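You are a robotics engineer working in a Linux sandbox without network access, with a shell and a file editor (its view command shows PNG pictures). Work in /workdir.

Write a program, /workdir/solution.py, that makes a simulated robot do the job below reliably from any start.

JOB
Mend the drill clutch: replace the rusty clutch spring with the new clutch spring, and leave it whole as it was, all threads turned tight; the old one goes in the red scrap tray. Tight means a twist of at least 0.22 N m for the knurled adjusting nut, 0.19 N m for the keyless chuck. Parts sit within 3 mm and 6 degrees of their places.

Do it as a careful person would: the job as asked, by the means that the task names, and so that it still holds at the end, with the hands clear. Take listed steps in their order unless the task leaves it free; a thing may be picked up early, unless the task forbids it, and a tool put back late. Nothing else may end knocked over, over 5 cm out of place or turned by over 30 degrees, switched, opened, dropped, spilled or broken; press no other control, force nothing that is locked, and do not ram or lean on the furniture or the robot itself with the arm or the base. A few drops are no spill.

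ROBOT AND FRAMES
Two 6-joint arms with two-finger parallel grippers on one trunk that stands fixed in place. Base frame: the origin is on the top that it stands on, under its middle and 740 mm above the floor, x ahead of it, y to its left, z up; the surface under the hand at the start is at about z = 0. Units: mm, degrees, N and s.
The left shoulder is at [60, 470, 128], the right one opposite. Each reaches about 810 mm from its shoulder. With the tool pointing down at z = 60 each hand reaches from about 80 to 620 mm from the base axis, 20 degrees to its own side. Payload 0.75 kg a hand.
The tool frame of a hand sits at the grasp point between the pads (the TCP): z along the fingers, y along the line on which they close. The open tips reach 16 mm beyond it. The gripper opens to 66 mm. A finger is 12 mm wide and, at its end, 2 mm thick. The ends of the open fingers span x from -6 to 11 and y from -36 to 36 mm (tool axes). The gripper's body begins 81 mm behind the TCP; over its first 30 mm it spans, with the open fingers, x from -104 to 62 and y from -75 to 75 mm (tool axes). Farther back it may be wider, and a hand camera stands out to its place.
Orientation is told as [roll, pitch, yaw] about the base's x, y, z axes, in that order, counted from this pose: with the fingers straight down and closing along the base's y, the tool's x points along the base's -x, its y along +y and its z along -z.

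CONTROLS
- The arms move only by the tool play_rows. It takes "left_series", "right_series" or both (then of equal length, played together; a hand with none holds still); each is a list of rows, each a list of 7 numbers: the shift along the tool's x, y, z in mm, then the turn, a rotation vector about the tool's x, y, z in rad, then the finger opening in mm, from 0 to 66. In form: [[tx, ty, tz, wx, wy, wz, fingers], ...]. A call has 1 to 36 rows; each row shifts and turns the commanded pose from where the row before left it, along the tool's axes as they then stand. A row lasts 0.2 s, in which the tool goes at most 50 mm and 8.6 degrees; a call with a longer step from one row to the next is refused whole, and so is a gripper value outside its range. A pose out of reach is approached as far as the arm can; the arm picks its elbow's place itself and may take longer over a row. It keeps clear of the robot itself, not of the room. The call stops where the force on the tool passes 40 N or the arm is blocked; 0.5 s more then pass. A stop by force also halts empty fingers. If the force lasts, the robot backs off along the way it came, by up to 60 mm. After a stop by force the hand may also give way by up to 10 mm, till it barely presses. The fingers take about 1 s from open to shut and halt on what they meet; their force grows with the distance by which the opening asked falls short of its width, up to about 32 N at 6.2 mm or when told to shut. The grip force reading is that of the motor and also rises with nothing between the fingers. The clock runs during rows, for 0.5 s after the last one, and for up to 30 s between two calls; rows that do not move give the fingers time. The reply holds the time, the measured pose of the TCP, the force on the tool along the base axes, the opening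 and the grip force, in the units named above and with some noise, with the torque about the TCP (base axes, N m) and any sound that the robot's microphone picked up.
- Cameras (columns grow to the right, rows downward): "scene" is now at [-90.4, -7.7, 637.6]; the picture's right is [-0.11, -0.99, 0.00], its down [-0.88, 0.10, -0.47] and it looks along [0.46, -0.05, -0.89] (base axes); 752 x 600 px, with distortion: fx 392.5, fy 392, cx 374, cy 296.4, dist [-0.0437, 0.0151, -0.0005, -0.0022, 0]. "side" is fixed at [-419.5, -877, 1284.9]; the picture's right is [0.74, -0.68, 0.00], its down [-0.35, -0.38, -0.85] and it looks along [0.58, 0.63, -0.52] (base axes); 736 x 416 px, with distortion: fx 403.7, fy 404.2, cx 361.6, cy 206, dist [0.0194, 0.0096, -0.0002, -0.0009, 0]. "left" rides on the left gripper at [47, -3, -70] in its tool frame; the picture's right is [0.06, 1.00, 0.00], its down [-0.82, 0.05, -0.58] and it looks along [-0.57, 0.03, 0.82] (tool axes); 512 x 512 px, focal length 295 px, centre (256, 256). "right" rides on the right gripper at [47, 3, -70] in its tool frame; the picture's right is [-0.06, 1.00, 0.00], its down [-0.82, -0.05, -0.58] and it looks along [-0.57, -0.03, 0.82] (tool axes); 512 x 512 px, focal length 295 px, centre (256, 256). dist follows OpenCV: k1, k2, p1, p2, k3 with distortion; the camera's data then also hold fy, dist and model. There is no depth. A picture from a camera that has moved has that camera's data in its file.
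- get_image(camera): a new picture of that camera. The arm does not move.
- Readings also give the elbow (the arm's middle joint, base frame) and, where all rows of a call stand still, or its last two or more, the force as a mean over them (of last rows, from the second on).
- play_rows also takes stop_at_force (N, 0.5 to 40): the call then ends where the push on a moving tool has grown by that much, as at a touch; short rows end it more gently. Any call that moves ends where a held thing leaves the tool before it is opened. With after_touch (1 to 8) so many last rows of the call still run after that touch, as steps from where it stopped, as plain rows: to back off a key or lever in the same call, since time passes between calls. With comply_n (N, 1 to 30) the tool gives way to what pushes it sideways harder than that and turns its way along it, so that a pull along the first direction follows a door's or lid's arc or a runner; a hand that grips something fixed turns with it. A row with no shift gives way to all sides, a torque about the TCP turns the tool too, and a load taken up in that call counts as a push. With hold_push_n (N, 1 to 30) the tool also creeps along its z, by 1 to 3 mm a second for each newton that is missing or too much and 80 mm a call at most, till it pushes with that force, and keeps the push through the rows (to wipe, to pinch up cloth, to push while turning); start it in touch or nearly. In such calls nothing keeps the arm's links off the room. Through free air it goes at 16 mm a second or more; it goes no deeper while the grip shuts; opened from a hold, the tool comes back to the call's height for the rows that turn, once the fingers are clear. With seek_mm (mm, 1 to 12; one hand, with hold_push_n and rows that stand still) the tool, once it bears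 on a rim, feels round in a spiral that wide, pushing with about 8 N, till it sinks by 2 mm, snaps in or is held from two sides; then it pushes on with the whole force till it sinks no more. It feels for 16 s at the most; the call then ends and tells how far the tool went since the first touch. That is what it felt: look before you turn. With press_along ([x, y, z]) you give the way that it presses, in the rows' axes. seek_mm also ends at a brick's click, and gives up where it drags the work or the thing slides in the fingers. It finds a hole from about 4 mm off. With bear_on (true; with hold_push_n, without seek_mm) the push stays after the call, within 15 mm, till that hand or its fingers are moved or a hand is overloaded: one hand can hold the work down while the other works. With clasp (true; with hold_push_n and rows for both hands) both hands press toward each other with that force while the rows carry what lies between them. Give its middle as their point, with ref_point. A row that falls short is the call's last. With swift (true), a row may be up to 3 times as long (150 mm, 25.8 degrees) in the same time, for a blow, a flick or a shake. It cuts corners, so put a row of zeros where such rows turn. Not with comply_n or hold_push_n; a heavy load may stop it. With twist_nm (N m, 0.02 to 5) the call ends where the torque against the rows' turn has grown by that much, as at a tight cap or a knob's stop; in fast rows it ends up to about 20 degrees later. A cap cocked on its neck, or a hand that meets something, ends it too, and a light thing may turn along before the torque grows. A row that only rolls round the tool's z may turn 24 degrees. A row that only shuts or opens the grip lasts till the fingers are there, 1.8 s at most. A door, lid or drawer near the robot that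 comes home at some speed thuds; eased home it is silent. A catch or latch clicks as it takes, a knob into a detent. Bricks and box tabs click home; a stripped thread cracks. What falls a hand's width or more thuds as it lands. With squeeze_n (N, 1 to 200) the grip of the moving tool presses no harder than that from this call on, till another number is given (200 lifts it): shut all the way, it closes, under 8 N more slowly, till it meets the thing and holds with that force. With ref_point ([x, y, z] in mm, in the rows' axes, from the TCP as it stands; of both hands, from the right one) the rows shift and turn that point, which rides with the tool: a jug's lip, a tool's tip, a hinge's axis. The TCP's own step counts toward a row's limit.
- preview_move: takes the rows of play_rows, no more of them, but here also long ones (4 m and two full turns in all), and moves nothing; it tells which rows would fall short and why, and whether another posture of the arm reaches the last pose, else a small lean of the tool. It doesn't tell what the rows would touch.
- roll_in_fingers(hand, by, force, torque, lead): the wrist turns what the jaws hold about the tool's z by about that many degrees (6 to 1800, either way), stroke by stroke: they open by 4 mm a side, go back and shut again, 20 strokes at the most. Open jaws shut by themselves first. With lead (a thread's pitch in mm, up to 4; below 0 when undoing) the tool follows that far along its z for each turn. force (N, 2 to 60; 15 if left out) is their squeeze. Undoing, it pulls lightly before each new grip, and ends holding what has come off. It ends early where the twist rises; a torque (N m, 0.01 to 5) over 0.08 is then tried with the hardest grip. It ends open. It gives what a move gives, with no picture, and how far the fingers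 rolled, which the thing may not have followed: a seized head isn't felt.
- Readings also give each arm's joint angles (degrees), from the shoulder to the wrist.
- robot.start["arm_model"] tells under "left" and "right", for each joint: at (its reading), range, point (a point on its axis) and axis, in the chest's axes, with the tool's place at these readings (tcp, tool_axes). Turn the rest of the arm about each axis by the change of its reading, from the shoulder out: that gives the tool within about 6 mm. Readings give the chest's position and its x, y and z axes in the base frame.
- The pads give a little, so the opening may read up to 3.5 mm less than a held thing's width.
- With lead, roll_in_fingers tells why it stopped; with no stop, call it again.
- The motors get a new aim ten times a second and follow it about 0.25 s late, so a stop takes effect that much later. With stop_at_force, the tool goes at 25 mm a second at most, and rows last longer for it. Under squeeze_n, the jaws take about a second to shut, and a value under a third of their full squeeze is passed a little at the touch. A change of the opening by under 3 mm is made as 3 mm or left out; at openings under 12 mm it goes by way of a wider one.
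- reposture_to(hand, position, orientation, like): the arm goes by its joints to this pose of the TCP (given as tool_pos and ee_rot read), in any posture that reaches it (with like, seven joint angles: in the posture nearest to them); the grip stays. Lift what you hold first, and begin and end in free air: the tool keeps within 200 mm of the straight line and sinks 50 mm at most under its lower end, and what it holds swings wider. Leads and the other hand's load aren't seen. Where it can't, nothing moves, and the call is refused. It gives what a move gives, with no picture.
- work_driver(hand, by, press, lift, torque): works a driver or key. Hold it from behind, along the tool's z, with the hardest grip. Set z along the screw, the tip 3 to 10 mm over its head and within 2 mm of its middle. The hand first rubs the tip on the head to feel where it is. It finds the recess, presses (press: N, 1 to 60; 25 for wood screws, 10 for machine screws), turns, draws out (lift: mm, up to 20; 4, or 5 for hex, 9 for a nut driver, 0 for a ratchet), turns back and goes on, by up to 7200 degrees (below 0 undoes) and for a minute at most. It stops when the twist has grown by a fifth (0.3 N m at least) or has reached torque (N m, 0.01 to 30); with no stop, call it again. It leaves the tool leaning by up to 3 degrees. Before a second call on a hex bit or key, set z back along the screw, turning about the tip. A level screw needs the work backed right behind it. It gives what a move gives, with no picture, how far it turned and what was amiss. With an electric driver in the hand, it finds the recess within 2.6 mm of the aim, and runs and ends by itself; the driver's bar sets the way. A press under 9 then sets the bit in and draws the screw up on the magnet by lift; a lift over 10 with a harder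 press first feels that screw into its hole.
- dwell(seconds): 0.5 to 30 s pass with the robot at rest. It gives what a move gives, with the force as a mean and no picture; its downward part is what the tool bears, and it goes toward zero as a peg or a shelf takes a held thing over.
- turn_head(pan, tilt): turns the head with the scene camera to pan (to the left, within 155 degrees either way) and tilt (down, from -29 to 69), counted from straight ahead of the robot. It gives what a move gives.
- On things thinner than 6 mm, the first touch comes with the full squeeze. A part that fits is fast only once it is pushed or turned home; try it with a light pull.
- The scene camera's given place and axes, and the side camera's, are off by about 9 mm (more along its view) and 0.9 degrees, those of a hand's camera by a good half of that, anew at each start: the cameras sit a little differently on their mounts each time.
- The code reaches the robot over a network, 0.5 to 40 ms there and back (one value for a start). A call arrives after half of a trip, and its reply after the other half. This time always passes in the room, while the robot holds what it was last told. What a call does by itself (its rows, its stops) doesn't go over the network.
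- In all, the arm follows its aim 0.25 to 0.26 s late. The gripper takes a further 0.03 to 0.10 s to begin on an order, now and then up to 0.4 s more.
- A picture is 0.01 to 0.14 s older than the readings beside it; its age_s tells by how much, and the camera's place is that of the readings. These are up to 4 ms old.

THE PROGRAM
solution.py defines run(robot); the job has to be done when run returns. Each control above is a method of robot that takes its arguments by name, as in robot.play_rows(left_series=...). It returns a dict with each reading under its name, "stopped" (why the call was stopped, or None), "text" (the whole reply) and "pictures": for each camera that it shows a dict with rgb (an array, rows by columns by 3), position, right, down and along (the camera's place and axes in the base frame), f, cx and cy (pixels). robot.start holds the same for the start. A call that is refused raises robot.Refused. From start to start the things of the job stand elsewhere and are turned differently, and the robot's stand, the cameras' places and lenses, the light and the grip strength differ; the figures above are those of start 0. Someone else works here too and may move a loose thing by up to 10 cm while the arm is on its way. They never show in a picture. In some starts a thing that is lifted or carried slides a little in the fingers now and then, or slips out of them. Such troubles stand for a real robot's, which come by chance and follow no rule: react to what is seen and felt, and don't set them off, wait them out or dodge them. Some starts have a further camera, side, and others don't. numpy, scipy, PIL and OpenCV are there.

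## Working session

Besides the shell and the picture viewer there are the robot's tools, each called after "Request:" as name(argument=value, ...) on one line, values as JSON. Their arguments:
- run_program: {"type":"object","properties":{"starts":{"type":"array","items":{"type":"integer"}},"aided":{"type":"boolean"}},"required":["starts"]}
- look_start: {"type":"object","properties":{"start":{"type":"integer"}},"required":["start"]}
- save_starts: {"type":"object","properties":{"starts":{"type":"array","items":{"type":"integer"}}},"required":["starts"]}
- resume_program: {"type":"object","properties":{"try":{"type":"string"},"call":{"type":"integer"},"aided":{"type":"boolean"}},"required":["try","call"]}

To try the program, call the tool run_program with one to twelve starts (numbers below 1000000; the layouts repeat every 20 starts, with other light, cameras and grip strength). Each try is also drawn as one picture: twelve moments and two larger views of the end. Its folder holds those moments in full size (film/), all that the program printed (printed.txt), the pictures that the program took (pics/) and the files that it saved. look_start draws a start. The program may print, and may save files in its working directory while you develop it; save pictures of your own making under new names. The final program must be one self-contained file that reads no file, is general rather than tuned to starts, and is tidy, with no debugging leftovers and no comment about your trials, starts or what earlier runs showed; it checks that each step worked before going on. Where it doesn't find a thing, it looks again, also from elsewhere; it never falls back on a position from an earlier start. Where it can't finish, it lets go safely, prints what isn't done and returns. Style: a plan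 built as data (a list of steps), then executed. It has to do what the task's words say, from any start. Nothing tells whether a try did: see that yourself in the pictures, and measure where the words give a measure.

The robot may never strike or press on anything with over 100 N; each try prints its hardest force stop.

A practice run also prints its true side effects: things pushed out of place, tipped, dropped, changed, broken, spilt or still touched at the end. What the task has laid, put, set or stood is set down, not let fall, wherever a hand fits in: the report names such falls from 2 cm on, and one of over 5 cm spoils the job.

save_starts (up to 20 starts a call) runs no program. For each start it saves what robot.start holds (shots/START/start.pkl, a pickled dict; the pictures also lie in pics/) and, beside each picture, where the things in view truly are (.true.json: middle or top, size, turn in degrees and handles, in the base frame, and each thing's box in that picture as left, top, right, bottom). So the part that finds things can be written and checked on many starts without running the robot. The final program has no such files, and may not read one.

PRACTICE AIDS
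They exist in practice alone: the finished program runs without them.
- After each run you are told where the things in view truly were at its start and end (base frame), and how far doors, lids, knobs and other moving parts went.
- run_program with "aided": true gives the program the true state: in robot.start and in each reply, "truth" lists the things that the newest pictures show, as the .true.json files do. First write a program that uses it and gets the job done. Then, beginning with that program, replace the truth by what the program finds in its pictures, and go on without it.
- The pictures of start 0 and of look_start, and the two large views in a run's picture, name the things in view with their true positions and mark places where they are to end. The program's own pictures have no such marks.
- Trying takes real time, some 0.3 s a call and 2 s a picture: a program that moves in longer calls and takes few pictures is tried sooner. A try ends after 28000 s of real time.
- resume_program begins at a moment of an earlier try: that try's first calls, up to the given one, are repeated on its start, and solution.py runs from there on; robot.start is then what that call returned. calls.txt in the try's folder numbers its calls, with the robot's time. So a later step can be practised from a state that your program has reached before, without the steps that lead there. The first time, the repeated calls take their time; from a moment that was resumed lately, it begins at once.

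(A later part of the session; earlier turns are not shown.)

```bash
cd /workdir; ls; ls dev; wc -l src/*; ls runs | tail -5
```

```text
dev
pics
runs
shots
solution.py
src
src_v22
src_v23
src_v24
src_v25
start0
P.pkl
P2.pkl
an1.py
an10.py
an11.py
an12.py
an13.py
an14.py
an15.py
an16.py
an17.py
an18.py
an19.py
an2.py
an20.py
an21.py
an22.py
an23.py
an24.py
an25.py
an26.py
an27.py
an28.py
an29.py
an3.py
an30.py
an31.py
an32.py
an33.py
an34.py
an35.py
an36.py
an37.py
an4.py
an40.py
an41.py
an42.py
an43.py
an44.py
an45.py
an5.py
an50.py
an51.py
an52.py
an53.py
an54.py
an55.py
an56.py
an57.py
an58.py
an59.py
an6.py
an60.py
an7.py
an8.py
an9.py
ba.py
base0.py
base1.py
build.py
cache.py
cal0.pkl
data.py
e40.py
e41.py
e42.py
e43.py
e60.py
e61.py
e62.py
e63.py
e64.py
e65.py
ed.py
est0.pkl
est1.pkl
fb.py
finger.pkl
fits.pkl
fits2.pkl
fr.py
fr_022_start0.pkl
fr_022_start1.pkl
fr_022_start13.pkl
fr_022_start18.pkl
fr_022_start6.pkl
fr_022_start8.pkl
harness.py
held.pkl
holds.pkl
kin.py
lay.py
lib.py
loose.pkl
ls0.py
m.sh
mont.py
n.sh
names.py
onspindle.pkl
pick.py
replay.py
side.py
t1.py
t2.py
v.py
vis0.py
vis1.py
vis2.py
x1.py
x2.py
x3.py
x4.py
x5.py
x6.py
x7.py
x8.py
  171 src/a_geom.py
  138 src/b_models.py
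  301 src/c_vision.py
  396 src/d_arm.py
  277 src/e_cell.py
  559 src/f_job.py
 1842 total
049_start2
049_start3
049_start4
049_start6
049_start7
```

```bash
cd /workdir; cat src/a_geom.py src/b_models.py
```

```text
"""Replace the clutch spring of a drill that stands clamped with its chuck upward.

The drill's plate and clamps are the landmark: every hand picture that shows them refines a
model of that arm and its camera. Lengths are in mm, joint angles in degrees, and poses are
4 x 4 matrices in the base frame.
"""
from dataclasses import dataclass
from functools import cached_property
from itertools import product

import cv2
import numpy as np
from scipy.spatial import ConvexHull, cKDTree
from scipy.spatial.transform import Rotation


class Failure(Exception):
    """A step cannot be finished."""


class Mishap(Failure):
    """A step went wrong in a way that a new attempt may mend."""


# ---------------------------------------------------------------- geometry

UP = np.array([0.0, 0.0, 1.0])
FINGERS_DOWN = np.diag([-1.0, 1.0, -1.0])


def pose(rot=np.eye(3), pos=(0, 0, 0)):
    out = np.eye(4)
    out[:3, :3], out[:3, 3] = rot, pos
    return out


def shift(x=0.0, y=0.0, z=0.0):
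    return pose(pos=(x, y, z))


def turn(axes, degrees):
    return pose(Rotation.from_euler(axes, degrees, degrees=True).as_matrix())


def about(point, rotation):
    return shift(*point) @ rotation @ shift(*-point)


def from_axes(axes, pos):
    return pose(Rotation.from_matrix(np.transpose(axes)).as_matrix(), pos)


def inverse(frame):
    return pose(frame[:3, :3].T, -frame[:3, :3].T @ frame[:3, 3])


def apply(frame, points):
    return np.asarray(points, float) @ frame[:3, :3].T + frame[:3, 3]


def motion(step):
    """The pose for a shift followed by a rotation vector."""
    return pose(Rotation.from_rotvec(step[3:]).as_matrix(), step[:3])


def step_between(first, second):
    change = inverse(first) @ second
    return np.r_[change[:3, 3], Rotation.from_matrix(change[:3, :3]).as_rotvec()]


def adjoint(frame):
    rot = frame[:3, :3]
    return np.block([[rot, np.cross(frame[:3, 3], rot.T).T], [np.zeros((3, 3)), rot]])


def bearing(vector):
    return np.degrees(np.arctan2(vector[1], vector[0]))


def heading(frame):
    """The direction of a frame about the vertical, taken from its y axis."""
    return bearing(frame[:3, 1]) - 90


def fall(frame):
    """How far a part is tipped over, from 0 when upright to 180 when on its head."""
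    return np.degrees(np.arccos(np.clip(frame[2, 2], -1, 1)))


def merit(pair):
    return pair[0]


def wrap(degrees):
    return (degrees + 180) % 360 - 180


def apart(first, second):
    """The horizontal distance between points."""
    return np.linalg.norm((first - second)[..., :2], axis=-1)


def at_height(point, z):
    return np.r_[point[:2], z]


def ramp(value, zero, one):
    return np.clip((value - zero) / (one - zero), 0, 1)


def grid(*ranges):
    return np.array(list(product(*ranges)), float)


def circle(radius, z, count=36):
    angle = np.arange(count) * 2 * np.pi / count
    return np.c_[radius * np.cos(angle), radius * np.sin(angle), np.full(count, z)]


def lathe(*profile):
    return np.vstack([circle(radius, z) for radius, z in profile])


def block(xs, ys, zs, corner=0.0):
    """The vertices of a box with rounded upright edges and a chamfered top."""
    angles = np.radians(np.add.outer([0, 90, 180, 270], [0, 30, 60, 90])).ravel()
    rays = np.c_[np.cos(angles), np.sin(angles)]
    (x0, x1), (y0, y1) = np.add(xs, [corner, -corner]), np.add(ys, [corner, -corner])
    centres = np.repeat([[x1, y1], [x0, y1], [x0, y0], [x1, y0]], 4, axis=0)
    levels = (zs[0], corner), (zs[1] - 1, corner), (zs[1], corner - 1)
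    return np.vstack([np.c_[centres + radius * rays, np.full(16, z)] for z, radius in levels])


class Solid:
    """A convex body, with the colours on both sides of its outline if that is to be traced."""

    def __init__(self, vertices, colours=None):
        self.vertices, self.colours = np.asarray(vertices, float), colours
        self.faces = np.unique(ConvexHull(self.vertices).equations.round(4), axis=0)

    def hides(self, eye, points, grow=1.0):
        gap = self.faces[:, :3] @ eye + self.faces[:, 3] - grow
        rate = (points - eye) @ self.faces[:, :3].T
        crossing = -gap / np.where(np.abs(rate) < 1e-9, 1e-9, rate)
        enters = np.where(rate < 0, crossing, 0).max(1)
        leaves = np.where(rate < 0, np.inf, crossing).min(1)
        return (enters < leaves) & (enters < 0.985)

    def distance(self, points):
        """The least that points may lie away from the body."""
        return (points @ self.faces[:, :3].T + self.faces[:, 3]).max(-1)

    def outline(self, eye, spacing):
        """Points and tangents on the silhouette, the given angle apart as seen from the eye."""
        rays = self.vertices - eye
        rays /= np.linalg.norm(rays, axis=1)[:, None]
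        ahead = rays.mean(0) / np.linalg.norm(rays.mean(0))
        across = np.cross(ahead, np.eye(3)[np.abs(ahead).argmin()])
        flat = np.c_[rays @ across, rays @ np.cross(ahead, across)]
        flat /= np.maximum(rays @ ahead, 0.02)[:, None]
        first = cv2.convexHull((1000 * flat).astype(np.float32), returnPoints=False).ravel()
        second = np.roll(first, -1)
        lengths = np.linalg.norm(rays[first] - rays[second], axis=1)
        starts = np.r_[0, np.cumsum(lengths)]
        along = np.arange(spacing / 2, starts[-1], spacing)
        side = np.searchsorted(starts, along) - 1
        tangents = self.vertices[second[side]] - self.vertices[first[side]]
        share = (along - starts[side]) / lengths[side]
        return self.vertices[first[side]] + tangents * share[:, None], tangents


# ---------------------------------------------------------------- what the things look like

# The drill's own frame has its origin on the bench under the spindle, and x along the handle.
DRILL = [
    Solid(block((-57.3, 193.5), (-70.3, 70.3), (0, 9.8), 4.9), ('grey', 'green')),
    Solid(block((-21.6, 21.6), (37.5, 50.9), (9.8, 91.7), 1.5), ('blue', 'not blue')),
    Solid(block((-21.6, 21.6), (-50.9, -37.5), (9.8, 91.7), 1.5), ('blue', 'not blue')),
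    Solid(lathe((26, 15), (31, 60), (31.5, 110), (26, 134))),
    Solid(lathe((21, 134), (7, 183))),
    Solid(block((20, 146), (-19, 19), (40, 92), 3)),
    Solid(block((30, 58), (-8, 8), (90, 112), 3)),
    Solid(block((141, 176), (-34, 34), (10, 122), 8)),
]
CLUTCH = Solid(lathe((26.5, 134), (26.5, 173), (21, 219), (12, 232), (5, 237)))
PLATE_TOP, SPINDLE_TOP = 9.8, 183.0
EDGE_BIAS = {'grey': 0.7, 'blue': 0.6, 'plain': 0.0}

# Marks are groups of points and the colour that a picture should show there.
DRILL_MARKS = [
    ('red', grid([158], [-18, 18], [75, 105])),
    ('red', grid([-12, 12], [0], [95, 112])),
    ('blue', grid([-10, 10], [-44, 44], [60, 84])),
    ('grey', grid([-44, 45, 90, 135, 180], [-58, 58], [10])),
    ('green', np.r_[grid([-45, 20, 90, 180], [-88, 88], [0]), grid([-75, 212], [-50, 50], [0])]),
    ('plain', grid([0], [0], [155, 175, 200, 222])),
]


@dataclass(eq=False)
class Tray:
    name: str
    colour: str
    size: tuple

    def __post_init__(self):
        x, y, z = np.divide(self.size, [2, 2, 1])
        level = (z + TRAY_FLOOR) / 2
        self.body = Solid(block((-x, x), (-y, y), (0, z), 2))
        walls = [((-x, x), (s * y, s * (y - 3))) for s in (1, -1)]
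        walls += [((s * x, s * (x - 3)), (-y, y)) for s in (1, -1)]
        self.solids = [Solid(grid(xs, ys, (0, z))) for xs, ys in walls]
        self.marks = [
            (self.colour, grid([10 - x, 0, x - 10], [10 - y, 0, y - 10], [level])),
            ('not ' + self.colour, np.r_[grid([-x - 15, x + 15], [10 - y, 0, y - 10], [level]),
                                         grid([10 - x, 0, x - 10], [-y - 15, y + 15], [level])]),
            ('green', grid([-x - 18, x + 18], [-y - 18, y + 18], [0])),
        ]


TRAY_FLOOR = 4.0
SCRAP_TRAY = Tray('scrap tray', 'red', (110, 130, 25))
SPARES_TRAY = Tray('spares tray', 'blue', (90, 110, 12))
TRAYS = SCRAP_TRAY, SPARES_TRAY

# Points on the plane of the bench, out to beyond the reach of the arms.
BENCH = grid(np.arange(-200, 801, 10), np.arange(-960, 961, 10), [0])

# The foot of the robot's camera mast, and the mast with the space under it, in the base frame.
MAST = [Solid(lathe((50, 0), (50, 120)) - [10, 0, 0]),
        Solid(np.r_[lathe((28, 0), (28, 120)) - [10, 0, 0],
                    lathe((28, 0), (28, 580)) - [170, 0, 0]])]

WIDE_OPEN = 66.0

# One finger's silhouette in the tool frame, with y counted from its pad.
FINGER = np.array([[-19.75, 5.1, -35], [-1.14, -0.09, 16], [9.16, 0.11, 16], [14.6, 16, -15]])
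FINGER_BODY = Solid([*FINGER[1:3], [-33, 8.7, -70], [23, 41, -64], [-36, 70, -70], [23, 70, -70]])


def hand_points(closed, opened):
    """Points on the hand and on the way of its fingers, with the room that each of them needs."""
    def both(*spans):
        return np.r_[spans, np.negative(spans)] / 2

    ways = both(closed + 2, (closed + opened) / 2, opened + 3)
    return np.r_[grid([-4, 1, 6, 11], ways, [16, 8], [3]),
                 grid([-10, 1, 12], both(opened + 20), [0], [4]),
                 grid([-20, 0, 20], both(opened + 10, opened + 52), [-35], [6]),
                 grid(np.linspace(-104, 70, 7), np.linspace(-75, 75, 6), [-78, -120], [10]),
                 grid([-45, 45], [-45, 45], [-160, -210], [10])]


SLIDES = (0, (4, 0.6, 4, 4)), (0, (8, 0.6, 14, 16)), (22, (6, 0.6, 10, 12))


@dataclass(eq=False)
class Part:
    """A round part, described upright with its foot at the origin."""
    name: str
    colour: str
    profile: tuple          # (radius, z) of its outside
    rims: tuple             # (radius, z) of the circles that show as edges
    face: tuple             # radius and z of a band on its top
    seat: float             # z of its foot when the drill is whole
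    entered: float          # z of its foot when it lies loose on the spindle
    tips: float             # z of the fingertips on it while it is carried
    turning_tips: float = 0
    squeeze: float = 40
    vagueness: float = 3    # how far off its height may look in a picture
    likeness: float = 1.3   # the merit from which a thing on the bench is taken for it
    slides: tuple = SLIDES  # how it may shift in a grip: a drop, and the slack around that
    pitch: float = 0
    tight: float = 0
    telltales: tuple = ()   # colour, radius, z and weight of the bands that tell its ends apart

    def __post_init__(self):
        self.body = Solid(lathe(*self.profile))
        self.solids = [self.body]
        self.radius, self.height = np.max(self.profile, axis=0)
        self.middle = self.height / 2 * UP
        self.turned_over = about(self.middle, turn('y', 180))
        self.opening = min(WIDE_OPEN, 2 * self.radius + 20)
        around = self.radius + 4 + self.height / 6
        self.marks = [(self.colour, circle(*self.face, 16)),
                      ('not ' + self.colour, circle(around, self.height / 2, 16)),
                      ('not ' + self.colour, circle(around + 6, self.height / 2, 16))]

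    def resting(self, fall, direction=0.0):
        """Its pose on a floor with its middle over the origin, tipped over toward a direction."""
        tipped = turn('yz', [fall, direction]) @ shift(*-self.middle)
        return shift(z=-apply(tipped, self.body.vertices)[:, 2].min()) @ tipped


CHUCK = Part('chuck', 'dark', ((20, 0), (20.8, 17), (20.8, 44), (11, 58), (5, 63)),
             ((20, 0), (19, 45.5), (11, 58)), (17, 20),
             seat=174, entered=179, tips=14, turning_tips=14, pitch=1.27, tight=0.19,
             telltales=(('light', 16, 51.5, 0.2),))
COLLAR = Part('collar', 'dark', ((26.5, 0), (26.5, 35), (26, 39)),
              ((26.3, 0), (26, 39), (9, 39)), (17, 39), seat=134, entered=135, tips=6,
              telltales=(('light', 27, 6.5, 0.8), ('black', 17, 0, 0.2), ('black', 17, 39, -0.2)))
NUT = Part('adjusting nut', 'brass', ((19.8, 0), (19.8, 12)),
           ((19.6, 0), (19.6, 12), (11.5, 12)), (15.5, 12),
           seat=156, entered=168, tips=2, turning_tips=-3, slides=SLIDES[:2], pitch=2, tight=0.22)
OLD_SPRING, NEW_SPRING = (
    Part(name, colour, ((16, 0), (16, 15)), ((15.6, 1), (15.5, 14.3), (13, 14.3)), (14.3, 14),
         seat=140, entered=140, tips=3, squeeze=15, vagueness=6, likeness=1.1,
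         slides=((0, (1, 0.6, 1, 0)), (0, (1, 0.6, 12, 0))))
    for name, colour in (('rusty spring', 'rust'), ('new spring', 'plain')))
```

```bash
cd /workdir; cat src/c_vision.py
```

```text
# ---------------------------------------------------------------- pictures

GOOD_MATCH = 0.3


class Picture:
    """A picture with its colours balanced on the green mat and sorted into classes."""

    def __init__(self, data):
        rgb = np.asarray(data['rgb'], np.float32).copy()
        red, green, blue = rgb[::3, ::3].reshape(-1, 3).T
        mat = (green > 1.5 * red) & (green > 1.08 * blue) & (green > 45)
        if mat.sum() > 500:
            rgb *= np.float32([54, 110, 88]) / np.median(np.c_[red, green, blue][mat], axis=0)
        red, green, blue = cv2.split(cv2.GaussianBlur(rgb, (0, 0), 0.7))
        cool, bluish = (green - red) / (green + red + 12), (blue - green) / (blue + green + 12)
        brightness = (red + green + blue) / 3
        plain = ramp(np.abs(cool), 0.2, 0.13) * ramp(np.abs(bluish), 0.16, 0.1)
        classes = {
            'green': ramp(cool, 0.13, 0.2) * ramp(bluish, 0.02, -0.03),
            'blue': ramp(bluish, 0.09, 0.16) * ramp(cool, 0.05, 0.12),
            'red': ramp(cool, -0.28, -0.38),
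            'brass': ramp(bluish, -0.2, -0.3) * ramp(cool, -0.3, -0.22),
            'rust': ramp(np.abs(cool + 0.29), 0.17, 0.1) * ramp(bluish, -0.04, -0.08),
            'plain': plain,
            'grey': plain * ramp(brightness, 60, 80),
            'dark': plain * ramp(brightness, 125, 105),
            'light': ramp(brightness, 80, 130),
            'black': ramp(brightness, 32, 22),
        }
        classes['coloured'] = np.max([classes[name] for name in ('green', 'blue', 'red')], axis=0)
        self.classes = {**classes, **{'not ' + name: 1 - c for name, c in classes.items()}}
        self.rgb, self.cool = rgb, cool
        self.size = np.array(rgb.shape[1::-1])
        self.focal = float(data['f'])
        self.centre = np.array([data['cx'], data['cy']]) - 0.5
        self.pose = from_axes([data['right'], data['down'], data['along']], data['position'])
        self.blockers = []  # solids in front of the scene, each with its pose in camera axes
        self.clear = np.ones(rgb.shape[:2], bool)

    def project(self, points):
        """Pixels of points that are given in the camera's axes."""
        flat = np.clip(points[..., :2] / np.maximum(points[..., 2:], 1e-3), -3, 3)
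        return self.centre + self.focal * flat

    def within(self, pixels):
        return ((pixels > 3) & (pixels < self.size - 4)).all(-1)

    def sample(self, image, pixels):
        """Interpolate an image at a table of pixels."""
        return cv2.remap(image, pixels.astype(np.float32), None, cv2.INTER_LINEAR,
                         borderMode=cv2.BORDER_REPLICATE)

    def share(self, colour, points):
        """How far each group of points in the base frame shows a colour; unseen ones add doubt."""
        pixels = self.project(apply(inverse(self.pose), points))
        x, y = np.moveaxis(np.clip(pixels.round().astype(int), 0, self.size - 1), -1, 0)
        seen = self.within(pixels) & self.clear[y, x]
        return np.average(np.where(seen, self.classes[colour][y, x], 0.3), axis=-1,
                          weights=np.where(seen, 1, 0.25))

    def mask(self, blockers):
        """Rule out the pixels that these solids cover."""
        pixels = grid(*(np.arange(2, length, 4) for length in self.size))
        far = 1000 * np.c_[(pixels - self.centre) / self.focal, np.ones(len(pixels))]
        coarse = self.unblocked(far, blockers).reshape(self.size[0] // 4, -1).T
        self.clear &= coarse.repeat(4, axis=0).repeat(4, axis=1)

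    def unblocked(self, points, blockers=None):
        free = self.within(self.project(points))
        for solid, frame in blockers or self.blockers:
            back = np.linalg.inv(frame)
            free &= ~solid.hides(back[:3, 3], apply(back, points), 1.5)
        return free

    def normals(self, points, tangents):
        along = self.project(points + 1e-3 * tangents) - self.project(points)
        return along[:, ::-1] * [1, -1] / (np.linalg.norm(along, axis=1)[:, None] + 1e-12)

    def trace(self, pixels, normals, colours, reach):
        """Find the border of two colours along each normal; tell where, and whether it is."""
        offsets = np.arange(-reach - 4, reach + 5)
        lines = pixels[:, None] + normals[:, None] * offsets[:, None]
        inner, outer = (self.sample(self.classes[colour], lines) for colour in colours)
        gate = ((inner[:, :-8] + inner[:, 1:-7] + inner[:, 2:-6])
                * (outer[:, 6:-2] + outer[:, 7:-1] + outer[:, 8:]) / 9)
        shades = self.sample(self.rgb, lines)
        jump = np.linalg.norm(shades[:, 5:-3] - shades[:, 3:-5], axis=2)
        jump /= jump.max(1, keepdims=True) + 1e-6
        scores = (gate > 0.6) * (gate + 0.5 * jump) * (1 - 0.3 * np.abs(offsets[4:-4]) / reach)
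        found = pixels + normals * offsets[4:-4][scores.argmax(1)][:, None]
        image = 100 * self.cool if colours[0] == 'grey' else self.rgb
        for _ in range(2):
            lines = found[:, None] + normals[:, None] * np.arange(-3.5, 3.6, 0.5)[:, None]
            shades = np.atleast_3d(self.sample(image, lines))
            shades = shades - shades[:, :3].mean(1, keepdims=True)
            span = shades[:, -3:].mean(1, keepdims=True)
            crossed = np.clip((shades * span).sum(2) / ((span * span).sum(2) + 1e-6), 0, 1)
            found = found + normals * 0.5 * (0.5 - crossed[:, 2:-2]).sum(1, keepdims=True)
        return found - normals * EDGE_BIAS[colours[0]], (scores.max(1) > 0) & self.within(found)

    @cached_property
    def edge_tensors(self):
        """The products of the gradients for each blur, from coarse to fine."""
        tensors = {}
        for blur in 2.4, 1.4, 0.9:
            smooth = cv2.GaussianBlur(np.sqrt(self.rgb), (0, 0), blur)
            dx, dy = (cv2.Sobel(smooth, -1, *order, scale=blur / 8) for order in ((1, 0), (0, 1)))
            tensors[blur] = np.dstack([(dx * dx).sum(2), (dx * dy).sum(2), (dy * dy).sum(2)])
        return tensors


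def search(picture, marks, places, yaws=(0,)):
    """The score and pose of the best among these places and yaws for a thing's marks."""
    best = 0.0, None
    for yaw in yaws:
        scores = np.mean([picture.share(colour, places[:, None] + apply(turn('z', yaw), points))
                          for colour, points in marks], axis=0)
        if best[1] is None or scores.max() > best[0]:
            top = places[scores.argmax()]
            alike = (scores > scores.max() - 0.01) & (apart(places, top) < 20)
            best = scores.max(), shift(*places[alike].mean(0)) @ turn('z', yaw)
    return best


def places_near(centre, reach, spacing):
    offsets = np.arange(-reach, reach + spacing / 2, spacing)
    return centre + grid(offsets, offsets, [0])


def fit_outline(picture, body, colour, place, reach, margin):
    """Slide a body till its outline best parts its colour from the rest; returns score and pose."""
    eye = apply(inverse(place), picture.pose[:3, 3])
    spacing = np.ptp(body.vertices[:, 0]) / 10 / np.linalg.norm(eye)
    points, runs = body.outline(eye, spacing)
    out = np.cross(runs, points - eye)
    side = np.sign((out * (points - body.vertices.mean(0))).sum(1))
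    out *= (margin * side / np.linalg.norm(out, axis=1))[:, None]
    rot = place[:3, :3]
    marks = [(colour, (points - out) @ rot.T), ('not ' + colour, (points + out) @ rot.T)]
    score, found = search(picture, marks, places_near(place[:3, 3], reach, margin))
    return score, pose(rot, found[:3, 3])


def fit_tray(picture, tray, place):
    """Refine a tray's place and heading; returns score and pose."""
    for reach, margin, swings in (42, 6, range(0, 180, 10)), (6, 3, range(-6, 7, 2)):
        score, place = max((fit_outline(picture, tray.body, tray.colour, place @ turn('z', swing),
                                        reach, margin) for swing in swings), key=merit)
    return score, place


def drill_curves(picture, camera):
    """The visible outlines of the plate and clamps for a camera in the drill's frame."""
    eye = camera[:3, 3]
    for solid in DRILL:
        if solid.colours:
            points, tangents = solid.outline(eye, 4 / picture.focal)
            seen = picture.unblocked(apply(inverse(camera), points))
            for other in *DRILL, CLUTCH:
                if other is not solid:
                    seen &= ~other.hides(eye, points)
            yield points[seen], tangents[seen], solid.colours


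def finger_curves(opening):
    """The outlines of both fingers in the tool frame."""
    shares = np.linspace(0, 0.95, 30), np.linspace(0.2, 0.8, 5), np.linspace(0.08, 1, 22)
    for side in 1, -1:
        corners = (FINGER + [0, opening / 2, 0]) * [1, side, 1]
        for start, run, share in zip(corners, np.diff(corners, axis=0), shares):
            tangents = np.tile(run * side, (len(share), 1))
            yield start + run * share[:, None], tangents, ('plain', 'coloured')


@dataclass
class Fix:
    """A measured camera pose, its information matrix, and the edge points behind it."""
    camera: np.ndarray
    information: np.ndarray
    support: int
    expected: int


def fit_camera(picture, curves, guess, reaches, spread=(15, 0.1)):
    """Move the camera from a guess till the curves for that camera lie on their edges."""
    prior = np.diag(np.repeat(spread, 3) ** -2.0)
    camera = guess
    for reach in reaches:
        matches, expected = [], 0
        for points, tangents, colours in curves(camera):
            if len(points):
                local = apply(inverse(camera), points)
                normals = picture.normals(local, tangents @ camera[:3, :3])
                found, good = picture.trace(picture.project(local), normals, colours, reach)
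                matches.append(np.c_[points, found, normals][good])
                expected += len(points)
        if sum(map(len, matches)) < 12:
            return Fix(guess, np.zeros((6, 6)), 0, expected)
        points, found, normals = np.split(np.vstack(matches), [3, 5], axis=1)
        for sweep in range(5):
            local = apply(inverse(camera), points)
            miss = ((picture.project(local) - found) * normals).sum(1)
            slope = np.c_[normals, -(normals * local[:, :2]).sum(1) / local[:, 2]]
            slope *= picture.focal / local[:, 2:]
            jacobian = -np.c_[slope, np.cross(local, slope)]
            weight = (1 + (miss / max(0.6, reach / (2 + sweep))) ** 2) ** -2 * 40 / (1 + reach ** 2)
            information = jacobian.T @ (jacobian * weight[:, None])
            pull = jacobian.T @ (weight * miss) + prior @ step_between(guess, camera)
            camera = camera @ motion(-np.linalg.solve(information + prior, pull))
    return Fix(camera, information, int((np.abs(miss) < 1).sum()), expected)


def fit_camera_widely(picture, curves, guess, swing):
    """Fit from several guesses, turned by up to swing (rad), and keep the best supported."""
    turns = (0, 0), (swing, 0), (-swing, 0), (0, swing), (0, -swing)
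    return max((fit_camera(picture, curves, guess @ motion(np.r_[0, 0, 0, by, 0]),
                           (24, 16, 10, 6, 4, 3)) for by in turns), key=lambda fix: fix.support)


def fit_part(picture, part, guess, slack):
    """Match a part's rims and outline near a guess of its pose in the camera's axes.

    slack limits the search along the part's x, y and z, and in degrees about its y.
    Returns the mean edge strength (0 to 1) and the pose.
    """
    slack = np.array(slack, float)
    pixel = np.linalg.norm(guess[:3, 3]) / picture.focal
    best, reach, quality = np.zeros(4), slack, 0.0
    for blur, tensor in picture.edge_tensors.items():
        placed = guess @ shift(*best[:3]) @ turn('y', best[3])
        eye = inverse(placed)[:3, 3]
        points = np.vstack([circle(radius, z, 48) for radius, z in part.rims])
        tangents = np.cross(UP, points)
        seen = ~part.body.hides(eye, points, -0.7)
        flanks, runs = part.body.outline(eye, 0.02)
        steep = np.abs(runs[:, 2]) > 5
        points, tangents = np.r_[points[seen], flanks[steep]], np.r_[tangents[seen], runs[steep]]
        seen = picture.unblocked(apply(placed, points))
        if seen.sum() < 20:
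            return 0.0, guess
        points = points[seen]
        nx, ny = picture.normals(apply(placed, points), tangents[seen] @ placed[:3, :3].T).T
        across, along = np.c_[nx * nx, 2 * nx * ny, ny * ny], np.c_[ny * ny, -2 * nx * ny, nx * nx]
        spacing = blur ** 1.5 * pixel * np.array([0.8, 0.8, 1.2, 2.5])
        counts = np.minimum(np.ceil(reach / spacing), 20)
        steps = reach / np.maximum(counts, 1)
        trials = best + steps * grid(*(np.arange(-n, n + 1) for n in counts))
        scores = []
        for batch in np.array_split(trials, len(trials) // 1000 + 1):
            rots = Rotation.from_rotvec(np.radians(batch[:, 3:]) * [0, 1, 0]).as_matrix()
            moved = points @ rots.transpose(0, 2, 1) + batch[:, None, :3]
            edges = picture.sample(tensor, picture.project(apply(guess, moved)))
            strong, weak = (np.sqrt(np.abs((edges * axis).sum(2))) for axis in (across, along))
            strength = np.maximum(strong - weak, 0)
            scores.append((strength / (strength + 0.4)).mean(1))
        scores = np.concatenate(scores)
        favoured = scores - 0.01 * ((trials / np.maximum(slack, 1)) ** 2).sum(1)
        best, quality = trials[favoured.argmax()], scores[favoured.argmax()]
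        reach = np.minimum(slack, 1.3 * spacing)
    return quality, guess @ shift(*best[:3]) @ turn('y', best[3])


def fit_colours(picture, part, guesses, reach, margin):
    """Scores and poses for guesses of a loose part, each slid onto its colours, the best first."""
    fits = []
    for guess in guesses:
        score, place = fit_outline(picture, part.body, part.colour, guess, reach, margin)
        eye = apply(inverse(place), picture.pose[:3, 3])
        for colour, radius, z, weight in part.telltales:
            band = circle(radius, z, 90)
            seen = ~part.body.hides(eye, band, -0.7)
            if seen.any():
                score += weight * seen.mean() * picture.share(colour, apply(place, band[seen]))
        fits.append((score, place))
    return sorted(fits, key=merit, reverse=True)


def fit_resting(picture, part, near):
    """Merits and poses of a part on a floor near a place: upright, lying and on its head."""
    for tipped in (0, 90, 180) if part.telltales else (0, 90):
        directions, swings = (range(0, 360, 15), range(-10, 11, 4)) if tipped == 90 else ([0], [0])
        guesses = [shift(*near) @ part.resting(tipped, direction) for direction in directions]
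        _, place = fit_colours(picture, part, guesses, 15 + part.height / 2, 3)[0]
        guesses = [about(apply(place, part.middle), turn('z', swing)) @ place for swing in swings]
        score, place = fit_colours(picture, part, guesses, 3, 1.5)[0]
        yield score + fit_part(picture, part, inverse(picture.pose) @ place, (2, 2, 2, 0))[0], place


def fit_leaning(picture, part, level):
    """Merits and poses of a part that is propped up on something, starting from a level pose."""
    middle = apply(level, part.middle)
    sight = picture.pose[:3, 3] - middle
    guesses = [shift(*sight * rise / sight[2]) @ about(middle, turn('xy', tilts)) @ level
               for rise, *tilts in grid((0, 7, 14), range(-45, 46, 15), range(-45, 46, 15))]
    for _, place in fit_colours(picture, part, guesses, 6, 2)[:4]:
        seen = inverse(picture.pose) @ place
        for slack in [(3, 3, 5, 12)] * 2 + [(1.5, 1.5, 3, 6)] * 2:
            quality, seen = fit_part(picture, part, seen @ turn('z', 90), slack)
        score, _ = fit_colours(picture, part, [picture.pose @ seen], 0, 1.5)[0]
        yield score + quality - 0.1, picture.pose @ seen
```

```bash
cd /workdir; cat src/d_arm.py
```

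```text
# ---------------------------------------------------------------- the arms

MOVING_JOINTS = [0, 1, 3, 4, 5, 6]
FINGERTIPS = np.array([0.0, 0.0, 16.0])
STRETCH = 598.0  # the longest useful distance from shoulder to wrist
ELBOW_LIMIT, ROLL_LIMIT = 148.0, 172.0
WRIST_LIMITS = np.array([110, 121])
STIFFNESS = np.array([3000, 3700, 3500, 3000, 4000, np.inf])  # N mm per degree

# The arm model's unknowns: joint offsets, the shoulder's place and lean, the camera's mount.
MODEL_SPREAD = np.r_[7, 2, 2, 5, 2, 3, 70, 70, 4, np.radians([0.6, 0.6, 0.3]),
                     4, 4, 4, np.radians([0.6] * 3)]


class Arm:
    """One arm: its true pose as calibrated from pictures, and moves that allow for its play."""

    def __init__(self, cell, side):
        start, sign = cell.robot.start, 1 if side == 'left' else -1
        model = start['arm_model'][side]
        chest = from_axes(start['chest axes'], start['chest position'])
        self.cell, self.side = cell, side
        self.pivots = apply(chest, np.array(model['point'])[MOVING_JOINTS])
        axes = np.array(model['axis'])[MOVING_JOINTS] @ chest[:3, :3].T
        self.signs = np.r_[np.sign(axes[0, 2]), 1, 1, 1, 1, np.sign(axes[5, 2])]
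        self.axes = axes * (self.signs / np.linalg.norm(axes, axis=1))[:, None]
        self.zero = self.signs * np.take(model['at'], MOVING_JOINTS)
        self.zero_tool = chest @ from_axes(model['tool_axes'], model['tcp'])
        self.shoulder = self.pivots[1]
        self.hand_length = np.linalg.norm(self.zero_tool[:3, 3] - self.pivots[4])
        self.design_mount = (shift(47.2, -2.9 * sign, -70.2)
                             @ turn('xyz', [-35.1, 0, 90 - 3.45 * sign]))
        self.model = np.zeros(18)
        self.drill_fixes, self.finger_fixes = [], []
        self.read(start)
        self.goal, self.aim, self.in_step = self.joints, self.joints, False
        self.trim = np.zeros(3)  # what is added to the command to make up for a load
        self.opening = WIDE_OPEN
        self.part = self.hold = None  # what is in the fingers, and its pose in the tool frame
        self.spin = 0.0  # how far that part is turned against the tool

    # Kinematics

    def forward(self, joints):
        """The nominal tool pose, and its Jacobian in the tool's axes per degree."""
        rots = Rotation.from_rotvec(self.axes * np.radians(joints - self.zero)[:, None]).as_matrix()
        link, axes, pivots = np.eye(4), [], []
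        for rot, axis, pivot in zip(rots, self.axes, self.pivots):
            axes.append(link[:3, :3] @ axis)
            pivots.append(apply(link, pivot))
            link = link @ pose(rot, pivot - rot @ pivot)
        tool = link @ self.zero_tool
        rates = np.cross(axes, tool[:3, 3] - pivots) @ tool[:3, :3], axes @ tool[:3, :3]
        return tool, np.radians(np.hstack(rates).T)

    def backward(self, target, seed):
        joints, scale = np.array(seed, float), np.repeat([1, 200], 3)
        for _ in range(40):
            tool, jacobian = self.forward(joints)
            jacobian *= scale[:, None]
            change = np.linalg.solve(jacobian.T @ jacobian + 1e-3 * np.eye(6),
                                     jacobian.T @ (scale * step_between(tool, target)))
            joints += change * min(1, 12 / (np.abs(change).max() + 1e-9))
            if np.abs(change).max() < 1e-3:
                break
        return joints

    @property
    def stand(self):
        return about(self.shoulder, motion(self.model[6:12]))

    @property
    def mount(self):
        return self.design_mount @ motion(self.model[12:])

    @property
    def tool(self):
        return self.stand @ self.forward(self.joints + self.model[:6])[0]

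    @property
    def base(self):
        """The base frame as the readings of this arm have it."""
        return self.stand @ about(self.shoulder, turn('z', self.model[0]))

    @property
    def foot(self):
        """Where the arm stands on the bench."""
        return at_height(apply(self.stand, self.shoulder), 0)

    @property
    def calibrated(self):
        return len(self.drill_fixes) >= 3 and len(self.finger_fixes) > 0

    @property
    def point(self):
        """What is steered, in the tool frame: the foot of a held part, else the fingertips."""
        return FINGERTIPS if self.part is None else self.hold[:3, 3]

    def azimuth(self, position):
        return bearing(position - self.foot)

    def station(self, azimuth, radius, z):
        return self.foot + apply(turn('z', azimuth), [radius, 0, z])

    def wrist(self, target):
        return apply(inverse(self.stand) @ target, [0, 0, -self.hand_length])

    def reaches(self, target):
        return np.linalg.norm(self.wrist(target) - self.shoulder) < STRETCH

    def posture(self, target):
        """The joint readings for a tool pose, or None if it is too far or cramps the wrist."""
        if not self.reaches(target):
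            return None
        azimuth = self.azimuth(apply(target, self.point))
        seed = [azimuth, 0, 80, 0, 85, wrap(heading(target) - azimuth)]
        joints = self.backward(inverse(self.stand) @ target, seed) - self.model[:6]
        return joints if (np.abs(joints[3:5]) < WRIST_LIMITS).all() else None

    def can_take(self, target):
        """Whether the arm can take a tool pose, with roll to spare and clear of the robot."""
        joints = self.posture(target)
        if joints is None or joints[2] > ELBOW_LIMIT or abs(joints[5]) > ROLL_LIMIT - 4:
            return False
        hand = apply(self.forward(joints)[0], hand_points(0, WIDE_OPEN)[:, :3])
        return (apart(self.wrist(target), self.shoulder) > 140
                and apart(hand, self.shoulder).min() > 75
                and min(solid.distance(hand).min() for solid in MAST) > 20)

    def underside(self, tool):
        """The height of the lowest point of the hand and its load at a tool pose."""
        points = hand_points(0, WIDE_OPEN)[:, :3]
        if self.part is not None:
            points = np.r_[points, apply(self.hold, self.part.body.vertices)]
        return apply(tool, points)[:, 2].min()

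    def upright(self, position, roll=0.0):
        """An upright frame at a position that faces away from the shoulder, but for the roll."""
        return shift(*position) @ turn('z', self.azimuth(position) + roll)

    def hand_pose(self, tips, roll=0.0, lean=0.0, pad=3.0):
        """The tool pose with the fingertips at a place, so far along their pads or lower edges."""
        return (self.upright(tips, roll) @ turn('y', -lean) @ pose(FINGERS_DOWN)
                @ shift(*-FINGERTIPS) @ shift(x=-pad - lean / 8))

    def raised(self, tool, level):
        """A tool pose with its underside at a level; upright and farther out if it is cramped."""
        if self.reaches(tool) and not self.can_take(shift(z=level - self.underside(tool)) @ tool):
            tips = apply(tool, FINGERTIPS)
            if apart(tips, self.foot) < 240:
                tool = self.hand_pose(self.station(self.azimuth(tips), 240, 0))
        return shift(z=level - self.underside(tool)) @ tool

    def carry_pose(self, place):
        """The tool pose that holds the part at a pose."""
        return place @ inverse(self.hold)

    @property
    def slant(self):
        """The lean of the hand at which the held part is upright."""
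        return np.degrees(np.arctan2(-self.hold[0, 2], -self.hold[2, 2]))

    def lean_for(self, tips):
        """The least outward lean with which the fingertips reach a place."""
        return next((lean for lean in range(45) if self.reaches(self.hand_pose(tips, 0, lean))), 90)

    def joints_for(self, target):
        """The joint readings for a tool pose, which leans outward if it is out of reach."""
        point = apply(target, self.point)
        pivot = self.upright(point)
        for lean in np.arange(0, 90, 0.5):
            joints = self.posture(pivot @ turn('y', -lean) @ inverse(pivot) @ target)
            if joints is not None:
                return joints
        raise Mishap(f'the {self.side} arm does not reach {point.round()}')

    # Calibration

    def calibrate(self):
        """Fit the arm's model to all camera fixes, trusting those from like postures most."""
        def weights(fix, mm, degrees):
            floor = np.diag(np.repeat([mm, np.radians(degrees)], 3) ** -2.0)
            return floor - floor @ np.linalg.solve(fix.information + floor, floor)

        for _ in range(3):
            terms, mount, stand = [], self.mount, self.stand
            for fix in self.finger_fixes:
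                terms.append((np.eye(6, 18, 12), step_between(mount, fix.camera),
                              weights(fix, 0.3, 0.2)))
            for joints, fix in self.drill_fixes:
                tool, rates = self.forward(joints + self.model[:6])
                camera = stand @ tool @ mount
                unlike = np.linalg.norm((joints - self.joints) * [1, 1, 0.7, 1, 0.7, 0.15])
                jacobian = np.c_[adjoint(inverse(mount)) @ rates,
                                 adjoint(inverse(camera) @ shift(*self.shoulder)), np.eye(6)]
                terms.append((jacobian, step_between(camera, fix.camera),
                              weights(fix, 0.3 + 0.015 * unlike, 0.07 + 0.003 * unlike)))
            normal, pull = np.diag(MODEL_SPREAD ** -2), -self.model / MODEL_SPREAD ** 2
            for jacobian, miss, weight in terms:
                weight = weight / np.sqrt(1 + miss @ weight @ miss / 12)
                normal += jacobian.T @ weight @ jacobian
                pull += jacobian.T @ weight @ miss
            self.model += np.linalg.solve(normal, pull)

    def look(self):
        """Take a picture, and learn from the fingers and the drill in it."""
        picture = self.cell.picture(self.side)
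        if self.part is None and len(self.finger_fixes) < 6:
            self.learn_fingers(picture)
        view = inverse(self.mount)
        picture.blockers = [(FINGER_BODY, view @ np.diag([1, side, 1, 1]) @ shift(y=self.width / 2))
                            for side in (1, -1)]
        if self.part is not None:
            picture.blockers.append((self.part.body, view @ self.hold))
        picture.pose = self.tool @ self.mount
        picture.mask(picture.blockers)
        self.learn_drill(picture)
        picture.pose = self.tool @ self.mount
        del picture.blockers[2:]
        if self.drill_fixes:
            drill = inverse(picture.pose) @ self.cell.drill
            picture.mask([(solid, drill) for solid in (*DRILL[1:], CLUTCH)])
            self.cell.learn_bench(picture)
        return picture

    def learn_fingers(self, picture):
        def curves(_):
            return finger_curves(self.width)

        if self.finger_fixes:
            fix = fit_camera(picture, curves, self.mount, (8, 5, 3), (4, 0.01))
        else:
            fix = fit_camera(picture, curves, self.mount, (40, 28, 18, 10, 5, 3), (4, 0.01))
        note('finger fix', fix.support) #DEV
        if fix.support > 45:
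            self.finger_fixes.append(fix)
            self.calibrate()

    def learn_drill(self, picture):
        def curves(camera):
            return drill_curves(picture, camera)

        cell = self.cell
        if self.drill_fixes:
            fix = fit_camera(picture, curves, inverse(cell.drill) @ picture.pose,
                             (16, 10, 6, 4, 3) if len(self.drill_fixes) < 4 else (7, 4, 3))
        else:
            _, rough = search(picture, DRILL_MARKS, BENCH[::2], range(0, 360, 12))
            _, rough = search(picture, DRILL_MARKS, places_near(rough[:3, 3], 24, 6),
                              heading(rough) + np.arange(-12, 13, 4))
            note('rough', _, rough[:3, 3], heading(rough)) #DEV
            fix = fit_camera_widely(picture, curves, inverse(rough) @ picture.pose, 0.03)
        note('drill', fix.support, fix.expected, lambda: None if cell.drill is None else fixerr(self, cell.drill @ fix.camera, picture)) #DEV
        if fix.support > 0.55 * fix.expected + (10 if self.calibrated else 20):
            if cell.drill is None:
                level = turn('z', heading(picture.pose @ inverse(fix.camera)))
                origin = picture.pose[:3, 3] - apply(level, fix.camera[:3, 3])
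                cell.drill = shift(*origin[:2]) @ level
            fix.camera = cell.drill @ fix.camera
            self.drill_fixes.append((self.joints, fix))
            self.calibrate()

    # Readings and commands

    def read(self, reply):
        told = turn('xyz', reply[self.side + '_ee_rot']) @ pose(FINGERS_DOWN)
        told[:3, 3] = reply[self.side + '_tool_pos']
        angles = np.take(reply[self.side + '_joint angles'], MOVING_JOINTS)
        self.joints = self.backward(told, self.signs * angles)
        self.width = reply[self.side + '_width']
        self.twist = reply[self.side + '_torque'][2]

    def send(self, rows, **options):
        """Play rows; returns why they were stopped, or None."""
        for first in range(0, len(rows), 36):
            series = np.array(rows[first:first + 36], float).tolist()
            reply = self.cell.call('play_rows', **{self.side + '_series': series}, **options)
            if reply['stopped'] or 'short by' in reply['text']:
                self.goal, self.in_step = self.joints, False
                return reply['stopped'] or 'out of reach'
        return None

    def command(self, aim):
        """Set the commanded posture outright; rows only add to it, and their errors add up."""
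        tool = self.forward(aim)[0]
        angles = Rotation.from_matrix(tool[:3, :3] @ FINGERS_DOWN).as_euler('xyz', degrees=True)
        self.in_step = False
        reply = self.cell.call('reposture_to', hand=self.side, position=tool[:3, 3].tolist(),
                               orientation=angles.tolist(),
                               like=np.insert(self.signs * aim, 2, 0).tolist())
        if reply['stopped']:
            raise Mishap(f'the {self.side} arm was stopped: {reply["stopped"]}')
        self.aim, self.in_step = aim, True

    def get_in_step(self):
        """Make the commanded posture known again after a stop; back off if that is refused."""
        if not self.in_step:
            self.goal, self.trim = self.joints, np.zeros(3)
            try:
                self.command(self.aim_for(self.goal, self.goal))
            except Mishap:
                back = apply(turn('z', self.azimuth(self.tool[:3, 3])), [-15, 0, 0])
                self.send([[*back @ self.tool[:3, :3], 0, 0, 0, self.opening]] * 2)
                raise

    def aim_for(self, goal, now, push=0.0):
        """The command that brings the sagging, sticking joints to a goal and then pushes down."""
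        tool, jacobian = self.forward(goal)
        far = (np.linalg.norm((tool[:3, 3] - self.shoulder)[:2]) - 400) / 100
        droop = np.array([0, -0.88 - 0.25 * far, -0.49 - 0.06 * far, 0, 0.04, 0])
        play = np.array([0.19, 0.74 + 0.19 * far, 0.47, 0.2, 0.25, 0.2])
        lead = play * np.clip((goal - now) / [0.05, 0.1, 0.15, 0.08, 0.3, 0.1], -1, 1)
        load = np.degrees(jacobian[:3].T @ (-push * tool[2, :3])) / STIFFNESS
        trim = np.linalg.solve(jacobian, np.r_[self.trim @ tool[:3, :3], 0, 0, 0])
        aim = goal + droop + lead + load + trim
        aim[5] = np.clip(aim[5], -ROLL_LIMIT, ROLL_LIMIT)
        return aim

    def rows_to(self, aim):
        """The rows from the present command to a new one."""
        first, last = self.forward(self.aim)[0], self.forward(aim)[0]
        count = int(max(np.linalg.norm(last[:3, 3] - first[:3, 3]) / 45,
                        np.abs(aim - self.aim)[3:].sum() / 8,
                        np.degrees(np.linalg.norm(step_between(first, last)[3:])) / 8)) + 1
        tools = [self.forward(joints)[0] for joints in np.linspace(self.aim, aim, count + 1)]
        self.aim = aim
        return [[*step_between(*pair), self.opening] for pair in zip(tools, tools[1:])]

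    def between(self, first, second, share):
        """The joints on the way between two postures, with the tool going round the shoulder."""
        x, y, z = np.transpose([self.forward(joints)[0][:3, 3] - self.shoulder
                                for joints in (first, second)])
        radius, angle, height = np.array([np.hypot(x, y), np.unwrap(np.arctan2(y, x)), z]) @ [
            1 - share, share]
        joints = first + (second - first) * share
        tool = self.forward(joints)[0]
        tool[:3, 3] = self.shoulder + [radius * np.cos(angle), radius * np.sin(angle), height]
        return self.backward(tool, joints)

    def move(self, *targets, pace=30.0, push=0.0):
        """Go through tool poses at a pace in mm a row."""
        self.get_in_step()
        rows, now = [], self.joints
        for goal in [self.joints_for(target) for target in targets]:
            begin, self.goal = now, goal
            way = self.forward(self.goal)[0][:3, 3] - self.forward(begin)[0][:3, 3]
            count = int(np.linalg.norm(way) / pace) + 1
            for share in np.arange(1, count + 1) / count:
                joints = self.between(begin, self.goal, share)
                rows += self.rows_to(self.aim_for(joints, now, push))
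                now = joints
        rows += [[0] * 6 + [self.opening]] * (len(rows) > 2)
        stop = self.send(rows)
        note('move', self.side, len(rows), apply(self.tool, self.point), 'miss', self.miss(targets[-1]), self.goal - self.joints, stop) #DEV
        if stop:
            raise Mishap(f'the {self.side} arm was stopped: {stop}')

    def miss(self, target):
        return apply(self.tool, self.point) - apply(target, self.point)

    def settle(self, target, within=0.8, height=1.5, tries=4):
        """Correct the pose in free air till the steered point is on its target."""
        self.goal = self.joints_for(target)
        for _ in range(tries):
            self.command(self.aim_for(self.goal, self.joints))
            miss = self.miss(target)
            note('settle', self.side, apply(self.tool, self.point), 'miss', miss, self.goal - self.joints, 'trim', self.trim) #DEV
            if np.hypot(*miss[:2]) < within and abs(miss[2]) < height:
                break
            self.trim = np.clip(self.trim - 0.4 * miss, -4, 4)

    def roll_to(self, angle, rise=0.0, push=0.0, **options):
        """Turn the wrist joint, anticlockwise from above as it grows; returns why it stopped."""
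        self.get_in_step()
        rows = self.rows_to(self.aim_for(self.goal, self.goal, push))
        degrees = angle - self.aim[5]
        count = int(abs(degrees) / 21) + 1
        rows += [[0, 0, -rise / count, 0, 0, -np.radians(degrees / count), self.opening]] * count
        rolled = np.r_[self.goal[:5], angle], np.r_[self.aim[:5], angle]
        self.goal, self.aim = (self.backward(self.forward(joints)[0] @ shift(z=-rise), joints)
                               for joints in rolled)
        stop = self.send(rows, **options)
        note('roll', self.side, angle, round(self.joints[5], 1), apply(self.tool, self.point), self.goal - self.joints, 'w', self.width, 'T', self.twist, stop) #DEV
        return stop

    def relax(self):
        """Stop pressing on anything, without moving."""
        self.get_in_step()
        self.goal = self.joints
        self.send(self.rows_to(self.aim_for(self.goal, self.goal)))

    def fingers(self, opening, **options):
        if opening != self.opening:
            self.opening = opening
            self.send([[0] * 6 + [opening]], **options)
            note('fingers', opening, self.width, apply(self.tool, FINGERTIPS)) #DEV
```

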